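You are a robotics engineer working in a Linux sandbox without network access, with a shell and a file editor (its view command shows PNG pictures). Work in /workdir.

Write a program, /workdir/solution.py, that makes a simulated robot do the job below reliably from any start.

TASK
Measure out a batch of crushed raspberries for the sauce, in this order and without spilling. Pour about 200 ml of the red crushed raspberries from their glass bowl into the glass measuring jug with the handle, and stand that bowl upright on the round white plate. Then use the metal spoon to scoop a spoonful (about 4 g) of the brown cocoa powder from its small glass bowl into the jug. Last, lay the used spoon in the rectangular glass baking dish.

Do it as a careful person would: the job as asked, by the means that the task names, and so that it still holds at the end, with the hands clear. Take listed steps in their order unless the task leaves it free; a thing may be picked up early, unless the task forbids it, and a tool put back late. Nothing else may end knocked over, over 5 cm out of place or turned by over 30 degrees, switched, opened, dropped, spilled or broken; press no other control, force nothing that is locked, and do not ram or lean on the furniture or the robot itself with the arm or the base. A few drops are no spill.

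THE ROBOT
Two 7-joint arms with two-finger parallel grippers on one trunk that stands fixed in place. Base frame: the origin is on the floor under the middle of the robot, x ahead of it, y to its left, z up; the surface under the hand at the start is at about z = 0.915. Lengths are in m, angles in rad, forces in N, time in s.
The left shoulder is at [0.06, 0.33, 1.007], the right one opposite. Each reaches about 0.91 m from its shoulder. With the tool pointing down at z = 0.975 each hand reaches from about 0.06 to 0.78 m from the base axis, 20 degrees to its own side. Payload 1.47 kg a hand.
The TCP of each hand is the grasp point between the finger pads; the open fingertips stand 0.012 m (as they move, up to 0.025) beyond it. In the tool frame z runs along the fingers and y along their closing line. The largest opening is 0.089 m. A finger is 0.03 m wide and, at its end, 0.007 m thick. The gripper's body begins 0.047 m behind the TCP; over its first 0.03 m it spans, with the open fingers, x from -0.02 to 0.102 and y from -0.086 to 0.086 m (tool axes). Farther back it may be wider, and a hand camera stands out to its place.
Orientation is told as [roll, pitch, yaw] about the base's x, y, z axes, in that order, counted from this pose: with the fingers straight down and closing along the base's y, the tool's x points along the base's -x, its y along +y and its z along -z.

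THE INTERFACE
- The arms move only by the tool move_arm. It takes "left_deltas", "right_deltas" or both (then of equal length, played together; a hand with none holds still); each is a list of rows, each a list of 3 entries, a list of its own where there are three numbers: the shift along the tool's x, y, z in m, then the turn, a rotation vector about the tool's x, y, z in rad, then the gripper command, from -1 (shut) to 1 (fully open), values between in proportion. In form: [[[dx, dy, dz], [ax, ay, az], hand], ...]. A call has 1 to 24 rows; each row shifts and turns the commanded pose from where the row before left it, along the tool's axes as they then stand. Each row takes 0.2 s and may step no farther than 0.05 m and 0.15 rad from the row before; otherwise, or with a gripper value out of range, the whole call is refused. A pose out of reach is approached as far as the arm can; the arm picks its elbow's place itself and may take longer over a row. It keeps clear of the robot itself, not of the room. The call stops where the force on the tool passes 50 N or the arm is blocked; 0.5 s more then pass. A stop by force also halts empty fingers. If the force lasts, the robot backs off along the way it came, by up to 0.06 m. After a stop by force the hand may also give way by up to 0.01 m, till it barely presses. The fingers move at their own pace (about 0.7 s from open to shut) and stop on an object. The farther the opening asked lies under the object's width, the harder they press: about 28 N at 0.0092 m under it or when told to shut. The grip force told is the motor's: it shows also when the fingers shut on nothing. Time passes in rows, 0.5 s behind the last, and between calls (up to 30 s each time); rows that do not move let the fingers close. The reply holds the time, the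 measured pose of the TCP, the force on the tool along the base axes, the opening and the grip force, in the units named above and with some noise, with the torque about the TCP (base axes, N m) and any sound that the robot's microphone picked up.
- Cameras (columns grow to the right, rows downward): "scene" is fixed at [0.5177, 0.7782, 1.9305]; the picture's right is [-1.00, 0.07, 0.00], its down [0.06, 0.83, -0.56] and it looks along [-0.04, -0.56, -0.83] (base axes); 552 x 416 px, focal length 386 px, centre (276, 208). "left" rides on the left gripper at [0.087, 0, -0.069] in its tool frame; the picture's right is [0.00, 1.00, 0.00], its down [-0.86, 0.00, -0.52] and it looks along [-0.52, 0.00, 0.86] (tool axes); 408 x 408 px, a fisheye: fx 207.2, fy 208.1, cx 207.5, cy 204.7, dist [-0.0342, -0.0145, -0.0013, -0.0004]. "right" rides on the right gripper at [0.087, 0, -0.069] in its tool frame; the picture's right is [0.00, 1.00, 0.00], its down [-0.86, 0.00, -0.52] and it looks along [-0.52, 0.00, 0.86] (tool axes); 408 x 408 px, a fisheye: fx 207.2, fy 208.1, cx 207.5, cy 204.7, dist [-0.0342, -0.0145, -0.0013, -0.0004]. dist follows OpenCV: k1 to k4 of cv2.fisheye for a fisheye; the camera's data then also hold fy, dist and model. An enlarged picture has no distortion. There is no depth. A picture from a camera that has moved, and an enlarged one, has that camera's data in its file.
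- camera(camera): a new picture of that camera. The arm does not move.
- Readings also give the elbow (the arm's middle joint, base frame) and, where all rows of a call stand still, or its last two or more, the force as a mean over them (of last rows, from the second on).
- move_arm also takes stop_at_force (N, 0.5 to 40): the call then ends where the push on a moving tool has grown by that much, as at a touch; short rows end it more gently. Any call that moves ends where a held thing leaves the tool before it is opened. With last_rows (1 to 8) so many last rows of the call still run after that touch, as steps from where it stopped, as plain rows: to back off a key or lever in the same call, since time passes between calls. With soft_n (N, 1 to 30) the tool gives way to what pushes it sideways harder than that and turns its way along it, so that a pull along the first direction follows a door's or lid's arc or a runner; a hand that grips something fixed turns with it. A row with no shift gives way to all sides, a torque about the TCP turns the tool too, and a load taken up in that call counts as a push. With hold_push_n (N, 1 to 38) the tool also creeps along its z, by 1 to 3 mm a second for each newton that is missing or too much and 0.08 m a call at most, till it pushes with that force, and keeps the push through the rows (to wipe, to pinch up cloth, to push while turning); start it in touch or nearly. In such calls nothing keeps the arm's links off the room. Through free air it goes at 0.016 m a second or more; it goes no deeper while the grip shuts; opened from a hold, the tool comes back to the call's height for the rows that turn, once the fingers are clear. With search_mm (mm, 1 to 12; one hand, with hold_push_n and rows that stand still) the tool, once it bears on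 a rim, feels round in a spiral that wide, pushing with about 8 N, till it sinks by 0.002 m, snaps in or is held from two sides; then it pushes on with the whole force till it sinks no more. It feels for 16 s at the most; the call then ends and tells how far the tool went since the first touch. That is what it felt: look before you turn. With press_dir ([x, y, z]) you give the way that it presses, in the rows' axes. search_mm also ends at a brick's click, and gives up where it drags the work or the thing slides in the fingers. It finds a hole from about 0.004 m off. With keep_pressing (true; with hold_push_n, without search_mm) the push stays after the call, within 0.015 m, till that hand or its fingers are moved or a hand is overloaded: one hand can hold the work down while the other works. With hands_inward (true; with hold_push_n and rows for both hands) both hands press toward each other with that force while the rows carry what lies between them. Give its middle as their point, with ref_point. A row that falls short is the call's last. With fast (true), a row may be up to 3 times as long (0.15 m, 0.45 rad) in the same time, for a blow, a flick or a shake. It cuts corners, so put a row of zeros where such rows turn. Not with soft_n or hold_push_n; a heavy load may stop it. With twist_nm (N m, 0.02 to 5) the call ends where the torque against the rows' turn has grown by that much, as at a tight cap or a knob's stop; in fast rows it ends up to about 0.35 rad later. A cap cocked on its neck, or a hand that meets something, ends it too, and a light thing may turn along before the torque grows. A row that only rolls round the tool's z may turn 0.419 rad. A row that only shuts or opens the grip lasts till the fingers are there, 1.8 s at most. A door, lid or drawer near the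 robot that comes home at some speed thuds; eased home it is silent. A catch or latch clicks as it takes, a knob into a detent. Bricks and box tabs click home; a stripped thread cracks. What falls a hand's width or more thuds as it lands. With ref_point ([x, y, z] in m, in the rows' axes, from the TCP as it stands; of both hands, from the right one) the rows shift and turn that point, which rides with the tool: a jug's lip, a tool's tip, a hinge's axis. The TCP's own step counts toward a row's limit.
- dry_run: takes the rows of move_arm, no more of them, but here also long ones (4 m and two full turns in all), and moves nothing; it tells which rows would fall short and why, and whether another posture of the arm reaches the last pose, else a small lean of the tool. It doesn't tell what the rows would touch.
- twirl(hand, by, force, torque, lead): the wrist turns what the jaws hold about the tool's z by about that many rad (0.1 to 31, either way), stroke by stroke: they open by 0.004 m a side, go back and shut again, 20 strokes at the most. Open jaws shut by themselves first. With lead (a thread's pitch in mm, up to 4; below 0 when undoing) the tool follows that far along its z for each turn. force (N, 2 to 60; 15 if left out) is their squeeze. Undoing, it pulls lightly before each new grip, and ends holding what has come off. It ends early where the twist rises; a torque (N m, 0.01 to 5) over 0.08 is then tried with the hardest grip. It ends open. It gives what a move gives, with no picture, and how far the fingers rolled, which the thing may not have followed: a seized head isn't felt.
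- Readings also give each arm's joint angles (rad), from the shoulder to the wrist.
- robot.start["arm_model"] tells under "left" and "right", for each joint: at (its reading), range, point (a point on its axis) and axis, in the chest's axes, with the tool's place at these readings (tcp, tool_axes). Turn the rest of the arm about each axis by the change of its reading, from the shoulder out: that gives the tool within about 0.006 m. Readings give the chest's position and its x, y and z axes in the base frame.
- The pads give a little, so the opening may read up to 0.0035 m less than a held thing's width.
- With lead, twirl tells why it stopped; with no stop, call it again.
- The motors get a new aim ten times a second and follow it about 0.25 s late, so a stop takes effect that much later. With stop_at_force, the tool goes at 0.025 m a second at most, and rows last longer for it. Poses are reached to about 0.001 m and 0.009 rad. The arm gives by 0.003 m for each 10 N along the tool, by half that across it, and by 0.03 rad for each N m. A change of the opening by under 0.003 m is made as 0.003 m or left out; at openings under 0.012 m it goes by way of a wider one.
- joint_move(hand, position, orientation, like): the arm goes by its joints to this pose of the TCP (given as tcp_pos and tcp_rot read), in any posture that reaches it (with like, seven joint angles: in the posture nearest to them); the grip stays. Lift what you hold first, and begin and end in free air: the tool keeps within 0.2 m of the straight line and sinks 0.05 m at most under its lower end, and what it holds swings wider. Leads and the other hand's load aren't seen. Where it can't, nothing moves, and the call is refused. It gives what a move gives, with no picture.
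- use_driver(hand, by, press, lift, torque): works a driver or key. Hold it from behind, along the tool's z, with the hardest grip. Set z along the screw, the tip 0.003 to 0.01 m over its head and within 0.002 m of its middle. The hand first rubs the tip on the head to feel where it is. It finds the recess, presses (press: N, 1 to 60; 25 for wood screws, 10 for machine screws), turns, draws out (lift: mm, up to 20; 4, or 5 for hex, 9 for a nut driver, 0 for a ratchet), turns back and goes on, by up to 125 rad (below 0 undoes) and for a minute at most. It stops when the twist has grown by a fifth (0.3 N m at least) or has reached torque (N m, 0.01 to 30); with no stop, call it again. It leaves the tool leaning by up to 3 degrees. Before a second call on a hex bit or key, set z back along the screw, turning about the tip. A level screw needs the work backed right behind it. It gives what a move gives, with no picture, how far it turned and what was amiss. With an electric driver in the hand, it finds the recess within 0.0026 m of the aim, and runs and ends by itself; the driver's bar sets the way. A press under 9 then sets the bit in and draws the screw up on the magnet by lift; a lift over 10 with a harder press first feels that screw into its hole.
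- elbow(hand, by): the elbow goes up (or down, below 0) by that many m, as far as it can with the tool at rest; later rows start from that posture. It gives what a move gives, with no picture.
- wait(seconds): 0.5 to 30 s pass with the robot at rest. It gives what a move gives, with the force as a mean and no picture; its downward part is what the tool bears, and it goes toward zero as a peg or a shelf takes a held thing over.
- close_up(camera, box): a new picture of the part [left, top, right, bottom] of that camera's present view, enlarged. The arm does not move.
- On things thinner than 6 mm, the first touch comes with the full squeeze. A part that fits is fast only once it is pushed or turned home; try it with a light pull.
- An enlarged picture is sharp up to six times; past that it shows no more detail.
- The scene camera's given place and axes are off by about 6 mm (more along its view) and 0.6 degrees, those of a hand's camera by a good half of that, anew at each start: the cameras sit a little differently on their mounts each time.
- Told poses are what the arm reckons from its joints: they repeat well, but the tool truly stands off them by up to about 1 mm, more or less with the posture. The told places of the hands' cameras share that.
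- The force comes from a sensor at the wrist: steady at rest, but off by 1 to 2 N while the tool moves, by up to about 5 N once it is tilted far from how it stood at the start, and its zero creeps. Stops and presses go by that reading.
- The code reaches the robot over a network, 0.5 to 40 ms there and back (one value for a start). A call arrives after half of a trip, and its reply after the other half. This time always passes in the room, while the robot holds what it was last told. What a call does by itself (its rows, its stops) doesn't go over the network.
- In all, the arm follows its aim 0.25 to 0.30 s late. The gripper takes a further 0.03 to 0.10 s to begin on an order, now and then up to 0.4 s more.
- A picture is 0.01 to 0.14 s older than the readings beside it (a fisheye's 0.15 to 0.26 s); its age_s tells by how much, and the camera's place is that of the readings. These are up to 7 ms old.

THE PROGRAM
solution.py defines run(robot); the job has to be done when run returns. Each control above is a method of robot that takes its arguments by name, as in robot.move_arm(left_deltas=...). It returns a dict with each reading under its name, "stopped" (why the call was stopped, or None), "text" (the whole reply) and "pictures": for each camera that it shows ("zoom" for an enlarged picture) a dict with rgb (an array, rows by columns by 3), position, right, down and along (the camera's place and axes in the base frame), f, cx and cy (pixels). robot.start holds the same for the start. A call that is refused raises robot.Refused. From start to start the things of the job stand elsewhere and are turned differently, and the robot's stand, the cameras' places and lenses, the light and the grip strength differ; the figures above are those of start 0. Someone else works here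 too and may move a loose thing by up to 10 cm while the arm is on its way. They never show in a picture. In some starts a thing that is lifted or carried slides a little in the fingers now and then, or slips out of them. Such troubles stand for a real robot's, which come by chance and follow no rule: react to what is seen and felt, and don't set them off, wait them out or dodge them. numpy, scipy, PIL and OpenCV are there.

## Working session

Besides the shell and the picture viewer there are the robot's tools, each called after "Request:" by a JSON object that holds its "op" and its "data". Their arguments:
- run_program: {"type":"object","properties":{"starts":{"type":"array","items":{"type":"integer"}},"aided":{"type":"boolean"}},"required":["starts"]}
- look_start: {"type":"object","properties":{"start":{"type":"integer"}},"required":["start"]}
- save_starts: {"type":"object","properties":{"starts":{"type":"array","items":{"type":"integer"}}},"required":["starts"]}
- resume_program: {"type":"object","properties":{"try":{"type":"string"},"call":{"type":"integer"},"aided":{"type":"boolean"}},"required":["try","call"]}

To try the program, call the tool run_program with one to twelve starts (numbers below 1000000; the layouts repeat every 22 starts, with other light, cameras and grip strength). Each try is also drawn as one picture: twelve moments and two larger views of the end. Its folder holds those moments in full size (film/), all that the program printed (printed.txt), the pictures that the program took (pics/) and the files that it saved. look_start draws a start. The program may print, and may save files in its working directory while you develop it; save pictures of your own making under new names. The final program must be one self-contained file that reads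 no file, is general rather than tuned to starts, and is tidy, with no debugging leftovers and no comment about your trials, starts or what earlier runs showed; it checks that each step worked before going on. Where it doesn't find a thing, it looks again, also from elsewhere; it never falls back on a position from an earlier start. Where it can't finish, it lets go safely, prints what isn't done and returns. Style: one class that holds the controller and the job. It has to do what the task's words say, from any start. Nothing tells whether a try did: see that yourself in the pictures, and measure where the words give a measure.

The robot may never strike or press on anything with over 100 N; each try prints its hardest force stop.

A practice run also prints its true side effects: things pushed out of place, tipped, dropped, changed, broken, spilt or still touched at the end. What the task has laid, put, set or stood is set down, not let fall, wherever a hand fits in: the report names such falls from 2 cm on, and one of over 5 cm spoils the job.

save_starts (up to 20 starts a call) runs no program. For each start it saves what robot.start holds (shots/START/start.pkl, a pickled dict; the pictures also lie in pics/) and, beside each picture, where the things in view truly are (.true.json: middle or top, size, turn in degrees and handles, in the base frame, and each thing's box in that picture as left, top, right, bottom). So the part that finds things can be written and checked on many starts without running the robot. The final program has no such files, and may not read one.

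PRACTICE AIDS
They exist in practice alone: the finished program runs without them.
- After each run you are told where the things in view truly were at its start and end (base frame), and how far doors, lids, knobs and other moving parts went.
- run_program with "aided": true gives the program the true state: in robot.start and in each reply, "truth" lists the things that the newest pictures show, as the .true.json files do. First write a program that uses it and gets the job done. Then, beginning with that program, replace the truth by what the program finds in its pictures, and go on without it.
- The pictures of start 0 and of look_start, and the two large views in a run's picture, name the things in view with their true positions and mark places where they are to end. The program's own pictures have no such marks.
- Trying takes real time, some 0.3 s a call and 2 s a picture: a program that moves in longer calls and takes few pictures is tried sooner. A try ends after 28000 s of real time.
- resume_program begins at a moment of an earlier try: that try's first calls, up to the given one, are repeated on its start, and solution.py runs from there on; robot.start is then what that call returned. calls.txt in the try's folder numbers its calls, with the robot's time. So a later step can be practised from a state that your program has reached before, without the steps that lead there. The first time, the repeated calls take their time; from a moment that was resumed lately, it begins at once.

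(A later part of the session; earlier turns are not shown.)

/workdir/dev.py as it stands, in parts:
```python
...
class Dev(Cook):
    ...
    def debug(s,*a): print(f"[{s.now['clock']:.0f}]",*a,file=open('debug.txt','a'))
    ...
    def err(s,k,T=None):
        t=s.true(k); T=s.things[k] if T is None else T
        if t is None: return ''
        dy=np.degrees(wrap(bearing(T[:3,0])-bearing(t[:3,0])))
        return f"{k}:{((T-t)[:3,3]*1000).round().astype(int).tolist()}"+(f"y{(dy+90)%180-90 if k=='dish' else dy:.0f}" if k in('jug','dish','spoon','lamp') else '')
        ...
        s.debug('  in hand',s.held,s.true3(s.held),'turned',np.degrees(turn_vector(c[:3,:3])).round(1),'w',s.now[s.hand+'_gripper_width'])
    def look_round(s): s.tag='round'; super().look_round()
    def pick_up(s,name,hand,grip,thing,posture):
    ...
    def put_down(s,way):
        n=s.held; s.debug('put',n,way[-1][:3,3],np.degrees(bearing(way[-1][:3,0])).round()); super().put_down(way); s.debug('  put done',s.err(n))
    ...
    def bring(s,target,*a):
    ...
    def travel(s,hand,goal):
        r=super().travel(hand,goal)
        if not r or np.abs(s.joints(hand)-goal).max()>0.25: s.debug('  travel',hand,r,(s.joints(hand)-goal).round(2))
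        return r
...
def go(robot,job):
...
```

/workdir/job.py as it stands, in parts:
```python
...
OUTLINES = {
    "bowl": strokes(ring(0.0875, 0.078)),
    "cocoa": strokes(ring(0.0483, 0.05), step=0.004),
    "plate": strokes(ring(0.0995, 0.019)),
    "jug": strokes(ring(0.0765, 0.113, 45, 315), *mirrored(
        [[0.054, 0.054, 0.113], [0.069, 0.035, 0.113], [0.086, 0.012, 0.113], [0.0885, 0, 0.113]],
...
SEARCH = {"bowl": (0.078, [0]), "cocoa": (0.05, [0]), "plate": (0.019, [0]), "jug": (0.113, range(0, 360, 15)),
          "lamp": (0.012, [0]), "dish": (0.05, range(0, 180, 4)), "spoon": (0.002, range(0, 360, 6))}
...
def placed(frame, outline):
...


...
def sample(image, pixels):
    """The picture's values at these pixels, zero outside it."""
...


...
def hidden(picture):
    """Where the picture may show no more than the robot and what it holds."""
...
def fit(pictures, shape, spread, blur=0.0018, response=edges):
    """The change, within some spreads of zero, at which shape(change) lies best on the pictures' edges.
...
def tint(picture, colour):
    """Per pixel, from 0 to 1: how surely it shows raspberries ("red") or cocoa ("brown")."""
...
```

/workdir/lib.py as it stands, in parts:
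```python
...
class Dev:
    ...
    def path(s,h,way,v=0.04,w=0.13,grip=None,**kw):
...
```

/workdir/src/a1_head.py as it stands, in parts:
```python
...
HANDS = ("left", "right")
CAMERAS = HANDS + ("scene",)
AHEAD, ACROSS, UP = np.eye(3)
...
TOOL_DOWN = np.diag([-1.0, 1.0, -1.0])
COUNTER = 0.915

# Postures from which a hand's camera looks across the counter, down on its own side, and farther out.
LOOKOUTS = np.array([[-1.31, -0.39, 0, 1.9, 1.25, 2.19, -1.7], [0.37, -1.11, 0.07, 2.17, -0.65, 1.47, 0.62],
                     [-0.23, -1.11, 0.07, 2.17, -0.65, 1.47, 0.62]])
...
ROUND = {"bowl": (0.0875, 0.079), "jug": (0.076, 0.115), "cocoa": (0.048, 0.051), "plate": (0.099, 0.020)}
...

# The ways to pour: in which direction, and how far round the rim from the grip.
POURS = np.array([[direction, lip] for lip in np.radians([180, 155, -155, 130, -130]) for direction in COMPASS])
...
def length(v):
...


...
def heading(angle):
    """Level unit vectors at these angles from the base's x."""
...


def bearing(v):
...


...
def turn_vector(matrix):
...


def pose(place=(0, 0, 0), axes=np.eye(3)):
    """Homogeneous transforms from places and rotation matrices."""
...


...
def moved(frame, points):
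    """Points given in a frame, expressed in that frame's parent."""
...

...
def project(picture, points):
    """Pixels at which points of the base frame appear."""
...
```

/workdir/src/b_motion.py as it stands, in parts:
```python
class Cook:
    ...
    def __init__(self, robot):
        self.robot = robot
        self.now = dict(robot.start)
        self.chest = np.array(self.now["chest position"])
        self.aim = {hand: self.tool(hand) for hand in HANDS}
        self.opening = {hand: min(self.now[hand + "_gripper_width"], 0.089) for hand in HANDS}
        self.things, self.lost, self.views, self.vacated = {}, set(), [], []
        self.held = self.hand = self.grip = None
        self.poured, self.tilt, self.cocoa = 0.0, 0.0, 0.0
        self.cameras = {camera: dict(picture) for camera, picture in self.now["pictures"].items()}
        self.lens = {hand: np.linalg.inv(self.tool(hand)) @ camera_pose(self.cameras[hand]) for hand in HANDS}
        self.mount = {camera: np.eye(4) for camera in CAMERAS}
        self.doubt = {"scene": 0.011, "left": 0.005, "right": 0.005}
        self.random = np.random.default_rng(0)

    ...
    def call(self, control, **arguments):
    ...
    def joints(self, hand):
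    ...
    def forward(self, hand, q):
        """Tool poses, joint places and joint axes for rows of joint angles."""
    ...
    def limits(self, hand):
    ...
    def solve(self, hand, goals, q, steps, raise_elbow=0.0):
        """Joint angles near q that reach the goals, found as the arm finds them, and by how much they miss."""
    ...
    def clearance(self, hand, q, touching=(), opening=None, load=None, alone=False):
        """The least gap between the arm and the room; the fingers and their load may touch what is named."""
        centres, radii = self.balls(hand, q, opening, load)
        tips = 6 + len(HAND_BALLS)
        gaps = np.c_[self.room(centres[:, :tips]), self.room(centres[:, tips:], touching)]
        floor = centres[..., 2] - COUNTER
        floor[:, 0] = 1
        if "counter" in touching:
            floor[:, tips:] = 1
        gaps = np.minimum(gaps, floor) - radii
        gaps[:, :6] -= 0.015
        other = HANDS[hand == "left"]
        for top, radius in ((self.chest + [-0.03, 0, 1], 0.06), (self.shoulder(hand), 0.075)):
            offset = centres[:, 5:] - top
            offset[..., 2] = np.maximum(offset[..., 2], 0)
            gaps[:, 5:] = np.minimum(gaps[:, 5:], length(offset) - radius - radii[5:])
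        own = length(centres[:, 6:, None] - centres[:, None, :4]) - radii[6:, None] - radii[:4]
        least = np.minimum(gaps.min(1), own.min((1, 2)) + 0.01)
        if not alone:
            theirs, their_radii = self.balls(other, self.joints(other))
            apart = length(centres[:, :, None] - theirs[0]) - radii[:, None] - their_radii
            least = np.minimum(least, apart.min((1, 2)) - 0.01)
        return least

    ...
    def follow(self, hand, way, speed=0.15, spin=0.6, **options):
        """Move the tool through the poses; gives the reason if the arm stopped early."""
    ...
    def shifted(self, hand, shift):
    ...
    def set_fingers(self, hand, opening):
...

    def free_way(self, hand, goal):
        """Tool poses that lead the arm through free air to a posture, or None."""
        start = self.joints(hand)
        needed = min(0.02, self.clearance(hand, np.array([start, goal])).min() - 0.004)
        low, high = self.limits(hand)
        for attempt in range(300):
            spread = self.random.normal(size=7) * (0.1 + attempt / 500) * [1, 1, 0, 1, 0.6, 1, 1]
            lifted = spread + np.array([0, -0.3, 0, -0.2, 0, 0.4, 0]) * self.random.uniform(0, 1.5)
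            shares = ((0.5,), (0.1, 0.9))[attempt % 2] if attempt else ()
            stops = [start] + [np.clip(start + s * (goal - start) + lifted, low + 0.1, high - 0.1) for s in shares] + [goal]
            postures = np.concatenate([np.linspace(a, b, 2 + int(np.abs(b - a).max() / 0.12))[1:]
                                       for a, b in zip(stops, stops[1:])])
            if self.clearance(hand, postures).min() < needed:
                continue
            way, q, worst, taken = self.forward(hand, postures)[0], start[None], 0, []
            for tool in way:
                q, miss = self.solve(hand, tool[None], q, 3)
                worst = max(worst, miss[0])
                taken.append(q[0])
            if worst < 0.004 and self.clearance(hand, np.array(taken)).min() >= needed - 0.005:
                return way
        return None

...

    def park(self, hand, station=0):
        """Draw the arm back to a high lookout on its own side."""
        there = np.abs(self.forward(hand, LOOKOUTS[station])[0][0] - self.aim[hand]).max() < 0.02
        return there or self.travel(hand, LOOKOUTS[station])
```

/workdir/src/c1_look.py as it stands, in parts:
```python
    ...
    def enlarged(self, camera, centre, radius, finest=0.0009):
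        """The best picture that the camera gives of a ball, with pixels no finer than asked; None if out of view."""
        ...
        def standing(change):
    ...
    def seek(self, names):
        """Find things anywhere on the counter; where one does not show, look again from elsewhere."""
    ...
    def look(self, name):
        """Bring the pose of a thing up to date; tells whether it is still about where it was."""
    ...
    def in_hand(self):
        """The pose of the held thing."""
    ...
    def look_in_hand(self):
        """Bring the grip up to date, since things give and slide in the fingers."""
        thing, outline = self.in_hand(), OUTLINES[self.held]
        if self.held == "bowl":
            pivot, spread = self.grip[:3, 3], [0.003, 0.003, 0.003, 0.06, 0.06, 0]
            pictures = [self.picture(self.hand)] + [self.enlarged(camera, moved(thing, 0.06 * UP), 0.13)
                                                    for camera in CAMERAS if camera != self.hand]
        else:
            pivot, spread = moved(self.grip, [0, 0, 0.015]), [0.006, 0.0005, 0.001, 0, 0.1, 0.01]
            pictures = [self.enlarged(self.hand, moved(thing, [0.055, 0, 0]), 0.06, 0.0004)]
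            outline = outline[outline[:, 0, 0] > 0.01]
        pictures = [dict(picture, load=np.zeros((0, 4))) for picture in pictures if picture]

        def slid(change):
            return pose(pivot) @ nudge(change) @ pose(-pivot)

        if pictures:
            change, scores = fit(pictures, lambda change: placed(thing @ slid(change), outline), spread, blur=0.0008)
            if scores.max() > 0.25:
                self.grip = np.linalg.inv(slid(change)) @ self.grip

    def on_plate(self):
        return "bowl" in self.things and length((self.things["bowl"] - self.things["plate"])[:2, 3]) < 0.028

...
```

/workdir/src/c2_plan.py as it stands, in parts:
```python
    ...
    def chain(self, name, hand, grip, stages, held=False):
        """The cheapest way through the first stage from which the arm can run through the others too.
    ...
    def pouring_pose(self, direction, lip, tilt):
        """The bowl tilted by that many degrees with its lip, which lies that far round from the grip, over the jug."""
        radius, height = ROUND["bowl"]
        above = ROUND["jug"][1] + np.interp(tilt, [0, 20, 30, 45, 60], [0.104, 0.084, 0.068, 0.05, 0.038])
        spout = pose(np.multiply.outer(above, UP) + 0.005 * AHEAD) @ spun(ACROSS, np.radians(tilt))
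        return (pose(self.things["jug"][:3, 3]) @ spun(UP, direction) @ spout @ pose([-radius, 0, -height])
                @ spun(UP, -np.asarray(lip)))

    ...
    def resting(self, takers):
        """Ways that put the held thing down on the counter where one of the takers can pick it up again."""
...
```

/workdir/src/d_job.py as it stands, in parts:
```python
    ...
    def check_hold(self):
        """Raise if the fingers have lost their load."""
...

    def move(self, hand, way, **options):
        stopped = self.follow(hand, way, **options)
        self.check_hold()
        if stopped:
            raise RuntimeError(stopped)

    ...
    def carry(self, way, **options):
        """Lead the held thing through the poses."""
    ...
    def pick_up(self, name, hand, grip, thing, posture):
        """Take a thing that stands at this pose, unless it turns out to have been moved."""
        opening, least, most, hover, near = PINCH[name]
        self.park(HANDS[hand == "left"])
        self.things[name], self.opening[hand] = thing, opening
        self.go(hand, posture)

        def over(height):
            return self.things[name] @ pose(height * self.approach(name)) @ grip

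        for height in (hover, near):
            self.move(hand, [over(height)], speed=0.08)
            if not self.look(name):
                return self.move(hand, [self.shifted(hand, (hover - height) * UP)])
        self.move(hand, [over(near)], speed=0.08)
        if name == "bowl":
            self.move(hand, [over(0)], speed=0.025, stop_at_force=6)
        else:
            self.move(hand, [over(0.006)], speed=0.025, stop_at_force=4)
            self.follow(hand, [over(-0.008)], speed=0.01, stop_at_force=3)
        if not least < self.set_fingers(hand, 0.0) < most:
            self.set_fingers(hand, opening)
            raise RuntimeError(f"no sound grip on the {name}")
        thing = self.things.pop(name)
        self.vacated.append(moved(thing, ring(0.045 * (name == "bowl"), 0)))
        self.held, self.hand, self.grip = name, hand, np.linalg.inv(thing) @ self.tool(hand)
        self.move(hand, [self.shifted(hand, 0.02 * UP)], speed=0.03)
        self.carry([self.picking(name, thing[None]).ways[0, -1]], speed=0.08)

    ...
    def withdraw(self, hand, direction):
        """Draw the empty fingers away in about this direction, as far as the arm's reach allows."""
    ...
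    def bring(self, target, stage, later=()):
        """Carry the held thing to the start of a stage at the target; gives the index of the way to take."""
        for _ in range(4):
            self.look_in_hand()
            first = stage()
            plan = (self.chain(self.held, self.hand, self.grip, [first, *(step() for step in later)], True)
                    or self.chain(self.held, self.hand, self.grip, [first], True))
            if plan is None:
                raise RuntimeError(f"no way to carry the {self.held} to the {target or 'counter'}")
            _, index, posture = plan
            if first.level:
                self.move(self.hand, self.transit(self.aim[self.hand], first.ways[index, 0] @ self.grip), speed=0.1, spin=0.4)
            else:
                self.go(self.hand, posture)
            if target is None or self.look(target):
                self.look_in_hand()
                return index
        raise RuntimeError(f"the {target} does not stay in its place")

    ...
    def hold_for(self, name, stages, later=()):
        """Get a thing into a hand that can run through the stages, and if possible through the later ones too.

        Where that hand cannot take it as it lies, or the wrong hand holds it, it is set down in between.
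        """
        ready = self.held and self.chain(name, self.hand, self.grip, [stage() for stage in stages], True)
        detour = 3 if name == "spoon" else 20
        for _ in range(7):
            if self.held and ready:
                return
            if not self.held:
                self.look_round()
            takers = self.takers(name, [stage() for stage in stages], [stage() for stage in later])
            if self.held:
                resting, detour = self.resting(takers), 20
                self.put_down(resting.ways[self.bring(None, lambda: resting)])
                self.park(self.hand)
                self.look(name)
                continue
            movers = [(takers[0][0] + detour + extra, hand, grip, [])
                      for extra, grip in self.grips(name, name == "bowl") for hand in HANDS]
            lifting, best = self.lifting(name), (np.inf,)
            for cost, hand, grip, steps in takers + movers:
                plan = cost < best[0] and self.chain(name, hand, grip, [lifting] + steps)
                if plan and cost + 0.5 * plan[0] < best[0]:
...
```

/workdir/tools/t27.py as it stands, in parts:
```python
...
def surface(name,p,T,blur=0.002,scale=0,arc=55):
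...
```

```bash
cd /workdir && python - <<'EOF'
p='src/b_motion.py'; s=open(p).read()
a=s.index('    def free_way('); b=s.index('    def park(')
s=s[:a]+'''    def elbow_drop(self, hand, planned, actual):
        elbows = self.forward(hand, np.array([planned, actual]))[1][:, 3]
        return float(elbows[0, 2] - elbows[1, 2])

    def legs(self, hand, postures):
        """Cut a way into legs after which the elbow has to be raised again; gives them and the postures taken."""
        legs, taken, q = [[]], [], self.joints(hand)[None]
        for posture, tool in zip(postures, self.forward(hand, postures)[0]):
            q, miss = self.solve(hand, tool[None], q, 3)
            if miss[0] > 0.004:
                return None, None
            legs[-1].append(posture)
            taken.append(q[0])
            if self.elbow_drop(hand, posture, q[0]) > 0.045:
                legs, q = legs + [[]], (q + 2 * posture) / 3
        return [np.array(leg) for leg in legs if leg], np.array(taken)

    def free_way(self, hand, goal):
        """Legs of postures that lead the arm through free air to the goal, or None."""
        start = self.joints(hand)
        needed = min(0.02, self.clearance(hand, np.array([start, goal])).min() - 0.004)
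        low, high = self.limits(hand)
        for attempt in range(300):
            spread = self.random.normal(size=7) * (0.1 + attempt / 500) * [1, 1, 0, 1, 0.6, 1, 1]
            lifted = spread + np.array([0, -0.3, 0, -0.2, 0, 0.4, 0]) * self.random.uniform(0, 1.5)
            shares = ((0.5,), (0.1, 0.9))[attempt % 2] if attempt else ()
            stops = [start] + [np.clip(start + s * (goal - start) + lifted, low + 0.1, high - 0.1) for s in shares] + [goal]
            postures = np.concatenate([np.linspace(a, b, 2 + int(np.abs(b - a).max() / 0.12))[1:]
                                       for a, b in zip(stops, stops[1:])])
            if self.clearance(hand, postures).min() >= needed:
                legs, taken = self.legs(hand, postures)
                if legs and self.clearance(hand, taken).min() >= needed - 0.005:
                    return legs
        return None

    def travel(self, hand, goal):
        """Go to a posture along a checked way; tells whether the arm got there."""
        legs = self.free_way(hand, goal)
        for leg in legs or ():
            if self.follow(hand, self.forward(hand, leg)[0], speed=0.24, spin=0.72):
                return False
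            drop = self.elbow_drop(hand, leg[-1], self.joints(hand))
            if drop > 0.008:
                self.call("elbow", hand=hand, by=drop + 0.01)
        return legs is not None

'''+s[b:]
s=s.replace('''        floor[:, 0] = 1
''','''        floor[:, :6] -= [-1, 0.11, 0.11, 0.11, 0.11, 0.09]
''')
s=s.replace('''        gaps = np.minimum(gaps, floor) - radii
''','''        gaps = np.minimum(np.minimum(gaps, floor), SIDE_ROOM - np.abs(centres[..., 1])) - radii
''')
s=s.replace("        self.poured, self.tilt, self.cocoa = 0.0, 0.0, 0.0\n","        self.first_grip, self.regrips = None, 0\n        self.fills, self.kept, self.cocoa, self.scoops = [], np.inf, 0.0, []\n")
open(p,'w').write(s)

p='src/a1_head.py'; s=open(p).read()
s=s.replace("COUNTER = 0.915\n","COUNTER = 0.915\nSIDE_ROOM = 0.92\nBATCH, SPOONFUL = 200.0, 4.0\n")
s=s.replace('''# The ways to pour:''','''# For the vessels: a level, the radius there, how the radius grows with the level, and the ml up to that level.
GAUGES = {"bowl": (0.0313, 0.0733, 0.55, 350), "jug": (0.0325, 0.057, 0.36, 203)}
# The ml of thick puree that stay in the bowl at these tilts (degrees).
TILTS, KEPT = np.array([[22, 30, 36, 40, 44, 47, 52, 55, 58, 65, 75], [720, 494, 364, 296, 240, 205, 157, 133, 113, 76, 40]])
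# The ways to pour:''')
open(p,'w').write(s)

p='src/c1_look.py'; s=open(p).read()
s=s.replace('''            if scores.max() > 0.25:
''','''            if scores.max() > 0.25 and (self.held == "spoon" or length(change[3:]) > 0.04 or abs(change[2]) > 0.004):
''')
s=s.replace('''    def on_plate(self):''','''    def contents(self, name):
        """The ml of raspberries in a standing vessel, by each camera that sees the far edge of their surface."""
        (level, radius, widening, volume), thing, volumes = GAUGES[name], self.things[name], []
        rim = OUTLINES[name][OUTLINES[name][:, 0, 2] > ROUND[name][1] - 0.004]
        rise = np.arange(-0.024, 0.024, 0.0002)[:, None, None]
        for camera in CAMERAS:
            picture = None if self.held and camera == self.hand else self.enlarged(camera, moved(thing, 0.06 * UP), 0.12, 0.0005)
            if not picture:
                continue
            shift, scores = fit([picture], lambda shift: placed(pose([*shift, 0]) @ thing, rim), [0.003, 0.003])
            centre = thing[:3, 3] + [*shift, 0]
            far = heading(bearing(centre - picture["position"]) + np.radians(np.linspace(-55, 55, 41)))
            pixels = project(picture, centre + (radius + widening * rise) * far + (level + rise) * UP)
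            step = -10 * ndimage.gaussian_filter1d(sample(tint(picture, "red"), pixels), 4, axis=0, order=1)
            step = np.mean(step * sample(1 - hidden(picture).astype(np.float32), pixels), 1)
            if min(scores[0], step.max()) > 0.4:
                more = rise[step.argmax(), 0, 0]
                volumes.append(volume + 1e6 * np.pi * more * (radius + widening * more / 2) ** 2)
        return volumes

    def on_plate(self):''')
open(p,'w').write(s)

p='src/c2_plan.py'; s=open(p).read()
s=s.replace("[0.104, 0.084, 0.068, 0.05, 0.038]","[0.114, 0.09, 0.07, 0.05, 0.038]")
open(p,'w').write(s)

p='src/d_job.py'; s=open(p).read()
s=s.replace('''        self.held, self.hand, self.grip = name, hand, np.linalg.inv(thing) @ self.tool(hand)
''','''        self.held, self.hand = name, hand
        self.grip = self.first_grip = np.linalg.inv(thing) @ self.tool(hand)
''')
s=s.replace('''        for _ in range(4):
            self.look_in_hand()
            first = stage()
''','''        for _ in range(5):
            self.look_in_hand()
            if target and self.slipping():
                raise RuntimeError(f"the {self.held} has slid in the fingers")
            first = stage()
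''')
s=s.replace('''            if plan is None:
                raise RuntimeError(f"no way to carry the {self.held} to the {target or 'counter'}")
            _, index''','''            if plan is None:
                self.move(self.hand, [self.shifted(self.hand, 0.015 * UP)], speed=0.06)
                continue
            _, index''')
s=s.replace('''                self.look_in_hand()
                return index
        raise RuntimeError(f"the {target} does not stay in its place")
''','''                self.look_in_hand()
                if not (target and self.slipping()):
                    return index
        raise RuntimeError(f"the {self.held} could not be brought to the {target or 'counter'}")
''')
s=s.replace('''    def move(self, hand, way, **options):''','''    def slipping(self):
        """Whether the held thing has slid so far that it should be set down and taken anew."""
        change = np.linalg.inv(self.first_grip) @ self.grip
        shift, angle = (self.grip - self.first_grip)[:3, 3], length(turn_vector(change[:3, :3]))
        if self.held == "bowl":
            return self.regrips < 3 and (shift[2] > 0.006 or angle > 0.1)
        return self.regrips < 6 and (length(shift) > 0.02 or angle > 0.3)

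    def move(self, hand, way, **options):''')
s=s.replace('''        ready = self.held and self.chain(name, self.hand, self.grip, [stage() for stage in stages], True)
''','''        ready = (self.held and not self.slipping()
                 and self.chain(name, self.hand, self.grip, [stage() for stage in stages], True))
''')
s=s.replace('''                resting, detour = self.resting(takers), 20
''','''                resting, detour = self.resting(takers), 20
                self.regrips += self.slipping()
''')
s+='''
    # ---------------------------------------------------------------- the job

    def fill(self):
        """The ml that the bowl held at first: the weighted mean of those estimates that agree."""
        volumes, weights = np.transpose(self.fills)
        middle = volumes[np.argmin(np.abs(volumes - volumes[:, None]) @ weights)]
        return np.average(volumes, weights=weights * (np.abs(volumes - middle) < 30))

    def pour(self):
        """Tilt the bowl as far as its fill calls for, read the level in the jug, and tilt on for the rest."""
        if not self.fills:
            self.fills = [(volume, 1) for volume in self.contents("bowl")]
        if not self.fills:
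            raise RuntimeError("the level in the bowl does not show")
        if self.fill() - self.kept > BATCH - 10:
            return
        self.hold_for("bowl", [self.pouring], [self.standing])
        direction, lip = POURS[self.bring("jug", self.pouring, [self.standing])]

        def tilt():
            return np.degrees(np.arccos(min(self.in_hand()[2, 2], 1)))

        def tilt_to(goal, spin):
            tilts = np.linspace(tilt(), goal, 2 + int(abs(goal - tilt()) / 6))[1:]
            self.carry(self.pouring_pose(direction, lip, tilts), speed=0.08, spin=spin)

        try:
            tilt_to(np.interp(self.fill() + 120, KEPT[::-1], TILTS[::-1]), 0.3)
            if not self.look("jug"):
                raise RuntimeError("the jug has been moved")
            for _ in range(5):
                wanted = BATCH if self.fill() - self.kept > 0.5 * BATCH else 0.78 * BATCH
                tilt_to(np.interp(self.fill() - wanted, KEPT[::-1], TILTS[::-1]), 0.1)
                self.call("wait", seconds=6)
                self.check_hold()
                self.look_in_hand()
                self.kept = min(self.kept, np.interp(tilt(), TILTS, KEPT))
                self.fills += [(volume + self.kept, 3) for volume in self.contents("jug")]
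                if self.fill() - self.kept > BATCH - 10:
                    return
        finally:
            if self.held:
                tilt_to(0, 0.4)
        raise RuntimeError("the jug holds too little")

    def stand_bowl(self):
        if self.held or not self.on_plate():
            self.hold_for("bowl", [self.standing])
            index = self.bring("plate", self.standing)
            self.put_down(self.standing().ways[index])
            self.park(self.hand)
            self.look("bowl")
        if not self.on_plate():
            raise RuntimeError("the bowl is not on the middle of the plate")

    def recover(self):
        """After a mishap: free the empty hands and find what has gone out of sight."""
        self.call("wait", seconds=0.5)
        for hand in HANDS:
            self.aim[hand] = self.tool(hand)
            if not (self.held and hand == self.hand):
                if self.aim[hand][2, 3] < COUNTER + 0.13:
                    self.set_fingers(hand, 0.03)
                    self.withdraw(hand, UP)
                self.park(hand)
        if self.lost:
            names, self.lost = [name for name in SEARCH if name in self.lost], set()
            self.seek(names)

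    def persist(self, step):
        """Try a step till it has worked; gives the last trouble if it never does."""
        trouble = None
        for _ in range(6):
            try:
                if trouble:
                    self.recover()
                return step()
            except (RuntimeError, self.robot.Refused) as error:
                trouble = str(error)
        return trouble
'''
open(p,'w').write(s)
p='dev.py'; s=open(p).read()
s=s.replace("    def look_round(s):","""    def contents(s,n):
        s.tag='L'+n; r=super().contents(n); s.debug('  contents',n,np.round(r),'kept',np.round(s.kept)); return r
    def recover(s): s.debug('RECOVER',s.why); super().recover()
    def persist(s,step):
        def f():
            try: return step()
            except Exception as e: s.why=repr(e); s.debug('TROUBLE',s.why); raise
        s.debug('STEP',step.__name__); r=super().persist(f)
        if step.__name__=='pour' and s.fills: s.debug('  poured',round(s.fill()-s.kept),'fill',round(s.fill()),'kept',round(s.kept))
        if step.__name__=='survey': s.debug(*[s.err(k) for k in s.things])
        return r
    def look_round(s):""")
s=s.replace("np.abs(s.joints(hand)-goal).max()>0.25","np.abs(s.joints(hand)-goal).max()>0.7")
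open(p,'w').write(s)
EOF
./build.sh; cat > solution.py <<'EOF'
import sys; sys.path.insert(0,'/workdir')
from dev import *
def run(robot): go(robot,job)
def job(d):
    for step in (d.survey,d.pour,d.stand_bowl):
        r=d.persist(step)
        if r: print('FAIL',r); return
EOF
cd tools && export OMP_NUM_THREADS=1 OPENBLAS_NUM_THREADS=1 && (python t23.py 0 1 2 3 4 5 6 7 8 9 10 > /tmp/a2.txt & python t23.py 11 12 13 14 15 16 17 18 19 20 21 > /tmp/b2.txt; wait; cat /tmp/a2.txt /tmp/b2.txt | sed 's/, / /g; s/'"'"'//g')
```

```text
 0  | [(0.2 l 0 2) (0.4 l 0 2)] | [(0.0 l 0 1) (0.1 l 0 1)] | [(0.4 l 40 3) (6.4 r 40 2)] | [(0.0 l 40 1) (0.2 l 20 1)] 3s
 1  | [(2.3 l 0 2) (2.3 l 0 2)] | [(1.2 l 0 1) (1.3 l 12 1)] | [(1.6 r 40 3)] | [(0.0 l 40 1) (0.2 l 20 1)] 2s
 2  | [(0.3 l 0 2) (0.4 r 0 2)] | [(0.0 l 0 1) (0.0 r 0 1)] | [(0.4 l 40 3) (2.2 r 40 3)] | [(0.0 l 40 1) (0.2 l 20 1)] 2s
 3  | [(0.3 l 0 2) (0.4 l 0 2)] | [(0.0 l 0 1) (0.1 r 0 1)] | [(6.4 r 40 2)] | [(0.1 l 40 1) (0.2 l 20 1)] 2s
 4  | [(0.3 l 0 2) (0.3 l 0 2)] | [(0.0 l 0 1) (0.1 l 0 1)] | [(0.4 l 40 3) (6.4 r 40 2)] | [(0.0 l 40 1) (0.2 l 20 1)] 2s
 5  | [(6.0 r 0 1) (6.1 r 0 1)] | [(2.0 r 12 1) (2.2 r 12 1)] | [(0.4 r 40 3)] | [(0.1 l 40 1) (0.1 r 40 1)] 2s
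 6  | [(6.0 r 0 1) (6.1 r 0 1)] | [(5.7 r 30 1) (5.7 r 30 1)] | [(1.2 r 40 3)] | [(0.1 l 40 1) (0.2 l 20 1)] 2s
 7  | [(6.0 r 0 1) (6.1 r 0 1)] | [(3.7 l 22 1) (3.8 l 22 1)] | [(0.5 r 40 3)] | [(0.1 l 40 1) (0.1 r 40 1)] 2s
 8  | [(0.5 r 0 2) (0.5 r 0 2)] | [(0.1 l 0 1) (0.1 r 0 1)] | [(0.5 r 40 3)] | [(0.0 l 40 1) (0.1 r 40 1)] 2s
 9  | [(1.8 l 0 2) (1.8 l 0 2)] | [(0.7 l 0 1) (0.7 l 0 1)] | [(0.9 r 40 3)] | [(0.1 l 40 1) (0.2 l 20 1)] 2s
10  | [(0.2 r 0 2) (0.3 r 0 2)] | [(0.0 r 0 1) (0.0 r 0 1)] | [(0.6 r 40 3)] | [(0.1 r 40 1) (0.2 l 40 1)] 2s
11  | [(6.0 r 0 1) (6.1 r 0 1)] | [(8.3 r 38 1) (8.3 r 38 1)] | [(2.5 r 40 3)] | [(0.0 l 40 1) (0.2 l 20 1)] 2s
12  | [(0.4 r 0 2) (0.4 l 0 2)] | [(0.0 l 0 1) (0.1 r 0 1)] | [(1.9 r 40 3)] | [(0.1 l 40 1) (0.2 l 20 1)] 2s
13  | [(0.4 l 0 2) (0.5 r 0 2)] | [(0.0 l 0 1) (0.1 l 0 1)] | [(1.7 r 40 3)] | [(0.1 l 40 1) (0.2 l 20 1)] 2s
14  | [(6.0 r 0 1) (6.1 r 0 1)] | [(2.1 l 12 1) (2.5 l 12 1)] | [(2.6 r 40 3)] | [(0.1 l 40 1) (0.2 l 20 1)] 2s
15  | [(0.3 l 0 2) (0.4 l 0 2)] | [(0.0 l 0 1) (0.1 l 0 1)] | [(0.4 l 40 3) (6.4 r 40 2)] | [(0.1 l 40 1) (0.2 l 20 1)] 2s
16  | [(6.0 r 0 1) (6.1 r 0 1)] | [(4.3 l 22 1) (4.7 l 30 1)] | [(0.4 l 40 3) (6.4 r 40 2)] | [(0.0 l 40 1) (0.2 l 20 1)] 2s
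17  | [(1.7 r 0 2) (1.8 r 0 2)] | [(1.2 r 0 1) (1.3 r 0 1)] | [(1.0 r 40 3)] | [(0.1 l 40 1) (0.2 l 20 1)] 2s
18  | [(0.7 l 0 2) (0.8 l 0 2)] | [(0.1 l 0 1) (0.1 l 0 1)] | [(1.8 r 40 3)] | [(0.0 l 40 1) (0.2 l 20 1)] 2s
19  | [(6.0 r 0 1) (6.1 r 0 1)] | [(8.1 l 38 1) (8.1 l 38 1)] | [(2.6 r 40 3)] | [(0.1 l 40 1) (0.2 l 20 1)] 2s
20  | [(0.4 r 0 2) (0.4 r 0 2)] | [(0.0 r 0 1) (0.1 l 0 1)] | [(1.3 r 40 3)] | [(0.1 l 40 1) (0.2 l 20 1)] 2s
21  | [(1.3 l 0 2) (1.3 l 0 2)] | [(0.7 l 0 1) (0.7 l 0 1)] | [(0.5 r 40 3)] | [(0.1 r 40 1) (0.2 l 20 1)] 2s
```

```bash
cd /workdir && cat build.sh && wc -l src/*.py dev.py solution.py && cat src/a1_head.py
```

```text
#!/bin/sh
cat /workdir/src/*.py > /workdir/job.py
  159 src/a1_head.py
  260 src/a2_shapes.py
  267 src/b_motion.py
  223 src/c1_look.py
  173 src/c2_plan.py
  241 src/d_job.py
  184 dev.py
    7 solution.py
 1514 total
"""Pour 200 ml of raspberries into the jug, add a spoonful of cocoa, and put bowl and spoon away."""
from collections import namedtuple

import cv2
import numpy as np
from scipy import fft, ndimage
from scipy.spatial.transform import Rotation

HANDS = ("left", "right")
CAMERAS = HANDS + ("scene",)
AHEAD, ACROSS, UP = np.eye(3)
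COMPASS = np.radians(np.arange(0, 360, 15))
TOOL_DOWN = np.diag([-1.0, 1.0, -1.0])
COUNTER = 0.915
SIDE_ROOM = 0.92
BATCH, SPOONFUL = 200.0, 4.0

# Postures from which a hand's camera looks across the counter, down on its own side, and farther out.
LOOKOUTS = np.array([[-1.31, -0.39, 0, 1.9, 1.25, 2.19, -1.7], [0.37, -1.11, 0.07, 2.17, -0.65, 1.47, 0.62],
                     [-0.23, -1.11, 0.07, 2.17, -0.65, 1.47, 0.62]])

# Sizes of the round things: radius and height of the rim.
ROUND = {"bowl": (0.0875, 0.079), "jug": (0.076, 0.115), "cocoa": (0.048, 0.051), "plate": (0.099, 0.020)}
DISH_HALF, DISH_FLOOR, DISH_HEIGHT = np.array([0.195, 0.12]), np.array([0.145, 0.095]), 0.052

# Balls (x, y, z, radius in the thing's own frame) that cover the lamp, the bowl and the spoon.
BALLS = {"lamp": np.array([[0, 0, -0.04, 0.09], [-0.04, 0.02, 0.43, 0.05], [-0.085, 0.08, 0.425, 0.07]]
                          + [[0, 0, z, 0.03] for z in np.arange(0.06, 0.45, 0.045)]),
         "bowl": np.array([[0.06 * np.cos(a), 0.06 * np.sin(a), 0.052, 0.028] for a in COMPASS[::3]]
                          + [[0.035 * np.cos(a), 0.035 * np.sin(a), 0.025, 0.026] for a in COMPASS[::6]]),
         "spoon": np.array([[0.085, 0, 0.002, 0.011], [0.06, 0.009, 0, 0.011], [0.06, -0.009, 0, 0.011],
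                            [-0.05, 0, -0.004, 0.006], [-0.09, 0, -0.006, 0.006]])}
SPOON_TIP, SPOON_HEAD = np.array([0.095, 0, 0.003]), np.array([0.063, 0, 0.003])
# How high the origin of a thing lies over what it rests on, and how high the floors of plate and dish lie.
RESTING = {"spoon": 0.009}
FLOORS = {"plate": 0.006, "dish": 0.007}
# For each thing that is picked up: the fingers' opening before the grip, the least and the most that they read
# with a sound grip, and how far back along their approach they hover and take the last look.
PINCH = {"bowl": (0.03, 0.003, 0.011, 0.075, 0.048), "spoon": (0.025, 0.005, 0.014, 0.07, 0.025)}

# The hand's camera in the tool frame: place, and the picture's right, down and view axes as columns.
LENS = np.array([0.0875, 0.0, -0.0694])
LENS_AXES = np.array([[0.0, -0.8566, -0.516], [1.0, 0.0, 0.0], [0.0, -0.516, 0.8566]])

# Balls (x, y, z, radius in the tool frame) that cover the gripper's body, its camera and the wrist.
HAND_BALLS = np.array([[0, y, -0.067, 0.022] for y in (-0.05, -0.025, 0, 0.025, 0.05)]
                      + [[0, y, -0.11, 0.038] for y in (-0.025, 0.025)]
                      + [[-0.035, 0, -0.115, 0.026], [0.087, 0, -0.076, 0.028], [0.05, 0, -0.11, 0.018],
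                         [0, 0, -0.16, 0.045], [0, 0, -0.21, 0.05], [0, 0, -0.26, 0.058]])

# For the vessels: a level, the radius there, how the radius grows with the level, and the ml up to that level.
GAUGES = {"bowl": (0.0313, 0.0733, 0.55, 350), "jug": (0.0325, 0.057, 0.36, 203)}
# The ml of thick puree that stay in the bowl at these tilts (degrees).
TILTS, KEPT = np.array([[22, 30, 36, 40, 44, 47, 52, 55, 58, 65, 75], [720, 494, 364, 296, 240, 205, 157, 133, 113, 76, 40]])
# The ways to pour: in which direction, and how far round the rim from the grip.
POURS = np.array([[direction, lip] for lip in np.radians([180, 155, -155, 130, -130]) for direction in COMPASS])

# A choice of ways for a carried thing: its poses (ways x steps), a cost for each way, what the fingers and the
# thing may touch on them, and whether the thing has to stay level on its way there.
Stage = namedtuple("Stage", "ways cost touching level")


def length(v):
    return np.linalg.norm(v, axis=-1)


def unit(v):
    v = np.asarray(v, float)
    return v / np.maximum(length(v), 1e-12)[..., None]


def heading(angle):
    """Level unit vectors at these angles from the base's x."""
    return np.stack([np.cos(angle), np.sin(angle), np.zeros_like(angle, float)], -1)


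def bearing(v):
    return np.arctan2(v[..., 1], v[..., 0])


def wrap(angle):
    return (angle + np.pi) % (2 * np.pi) - np.pi


def turn(axis, angle):
    """Rotation matrices about an axis; both may be arrays."""
    vector = unit(axis) * np.asarray(angle, float)[..., None]
    return Rotation.from_rotvec(vector.reshape(-1, 3)).as_matrix().reshape(vector.shape + (3,))


def turn_vector(matrix):
    return Rotation.from_matrix(matrix.reshape(-1, 3, 3)).as_rotvec().reshape(matrix.shape[:-1])


def pose(place=(0, 0, 0), axes=np.eye(3)):
    """Homogeneous transforms from places and rotation matrices."""
    place = np.asarray(place, float)
    out = np.zeros(np.broadcast_shapes(place.shape[:-1], axes.shape[:-2]) + (4, 4))
    out[..., :3, :3], out[..., :3, 3], out[..., 3, 3] = axes, place, 1
    return out


def spun(axis, angle):
    return pose(axes=turn(axis, angle))


def moved(frame, points):
    """Points given in a frame, expressed in that frame's parent."""
    return np.asarray(points) @ np.swapaxes(frame[..., :3, :3], -1, -2) + (
        frame[..., None, :3, 3] if np.ndim(points) > 1 else frame[..., :3, 3])


def between(a, b, share):
    """The pose that lies this share of the way from a to b."""
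    vector = turn_vector(b[..., :3, :3] @ np.swapaxes(a[..., :3, :3], -1, -2))
    return pose(a[..., :3, 3] + share * (b[..., :3, 3] - a[..., :3, 3]),
                turn(vector, share * length(vector)) @ a[..., :3, :3])


def tool_axes(along, closing):
    along = unit(along)
    closing = unit(closing - along * np.sum(closing * along, -1)[..., None])
    return np.stack([np.cross(closing, along), closing, along], -1)


def project(picture, points):
    """Pixels at which points of the base frame appear."""
    offset = np.asarray(points, float) - picture["position"]
    x, y, z = offset @ picture["right"], offset @ picture["down"], offset @ picture["along"]
    if picture.get("model") == "fisheye":
        radius = np.hypot(x, y) + 1e-12
        angle = np.minimum(np.arctan2(radius, z), 1.4)
        scale = angle * np.polyval([*picture["dist"][::-1], 1], angle ** 2) / radius
    else:
        scale = 1 / np.maximum(z, 1e-4)
    return np.stack([picture["cx"] + picture["f"] * x * scale,
                     picture["cy"] + picture.get("fy", picture["f"]) * y * scale], -1)


def rays(picture, pixels):
    pixels = np.asarray(pixels, float)
    x = (pixels[..., 0] - picture["cx"]) / picture["f"]
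    y = (pixels[..., 1] - picture["cy"]) / picture.get("fy", picture["f"])
    z = np.ones_like(x)
    if picture.get("model") == "fisheye":
        bent = np.clip(np.hypot(x, y), 1e-9, 1.2)
        angle = bent
        for _ in range(10):
            angle = bent / np.polyval([*picture["dist"][::-1], 1], angle ** 2)
        z = np.hypot(x, y) / np.tan(angle)
    return unit(x[..., None] * picture["right"] + y[..., None] * picture["down"] + z[..., None] * picture["along"])


def on_level(picture, pixels, height):
    """Where the rays of these pixels meet a level plane."""
    ray = rays(picture, pixels)
    return picture["position"] + ray * ((height - picture["position"][2]) / np.minimum(ray[..., 2], -1e-3))[..., None]
```

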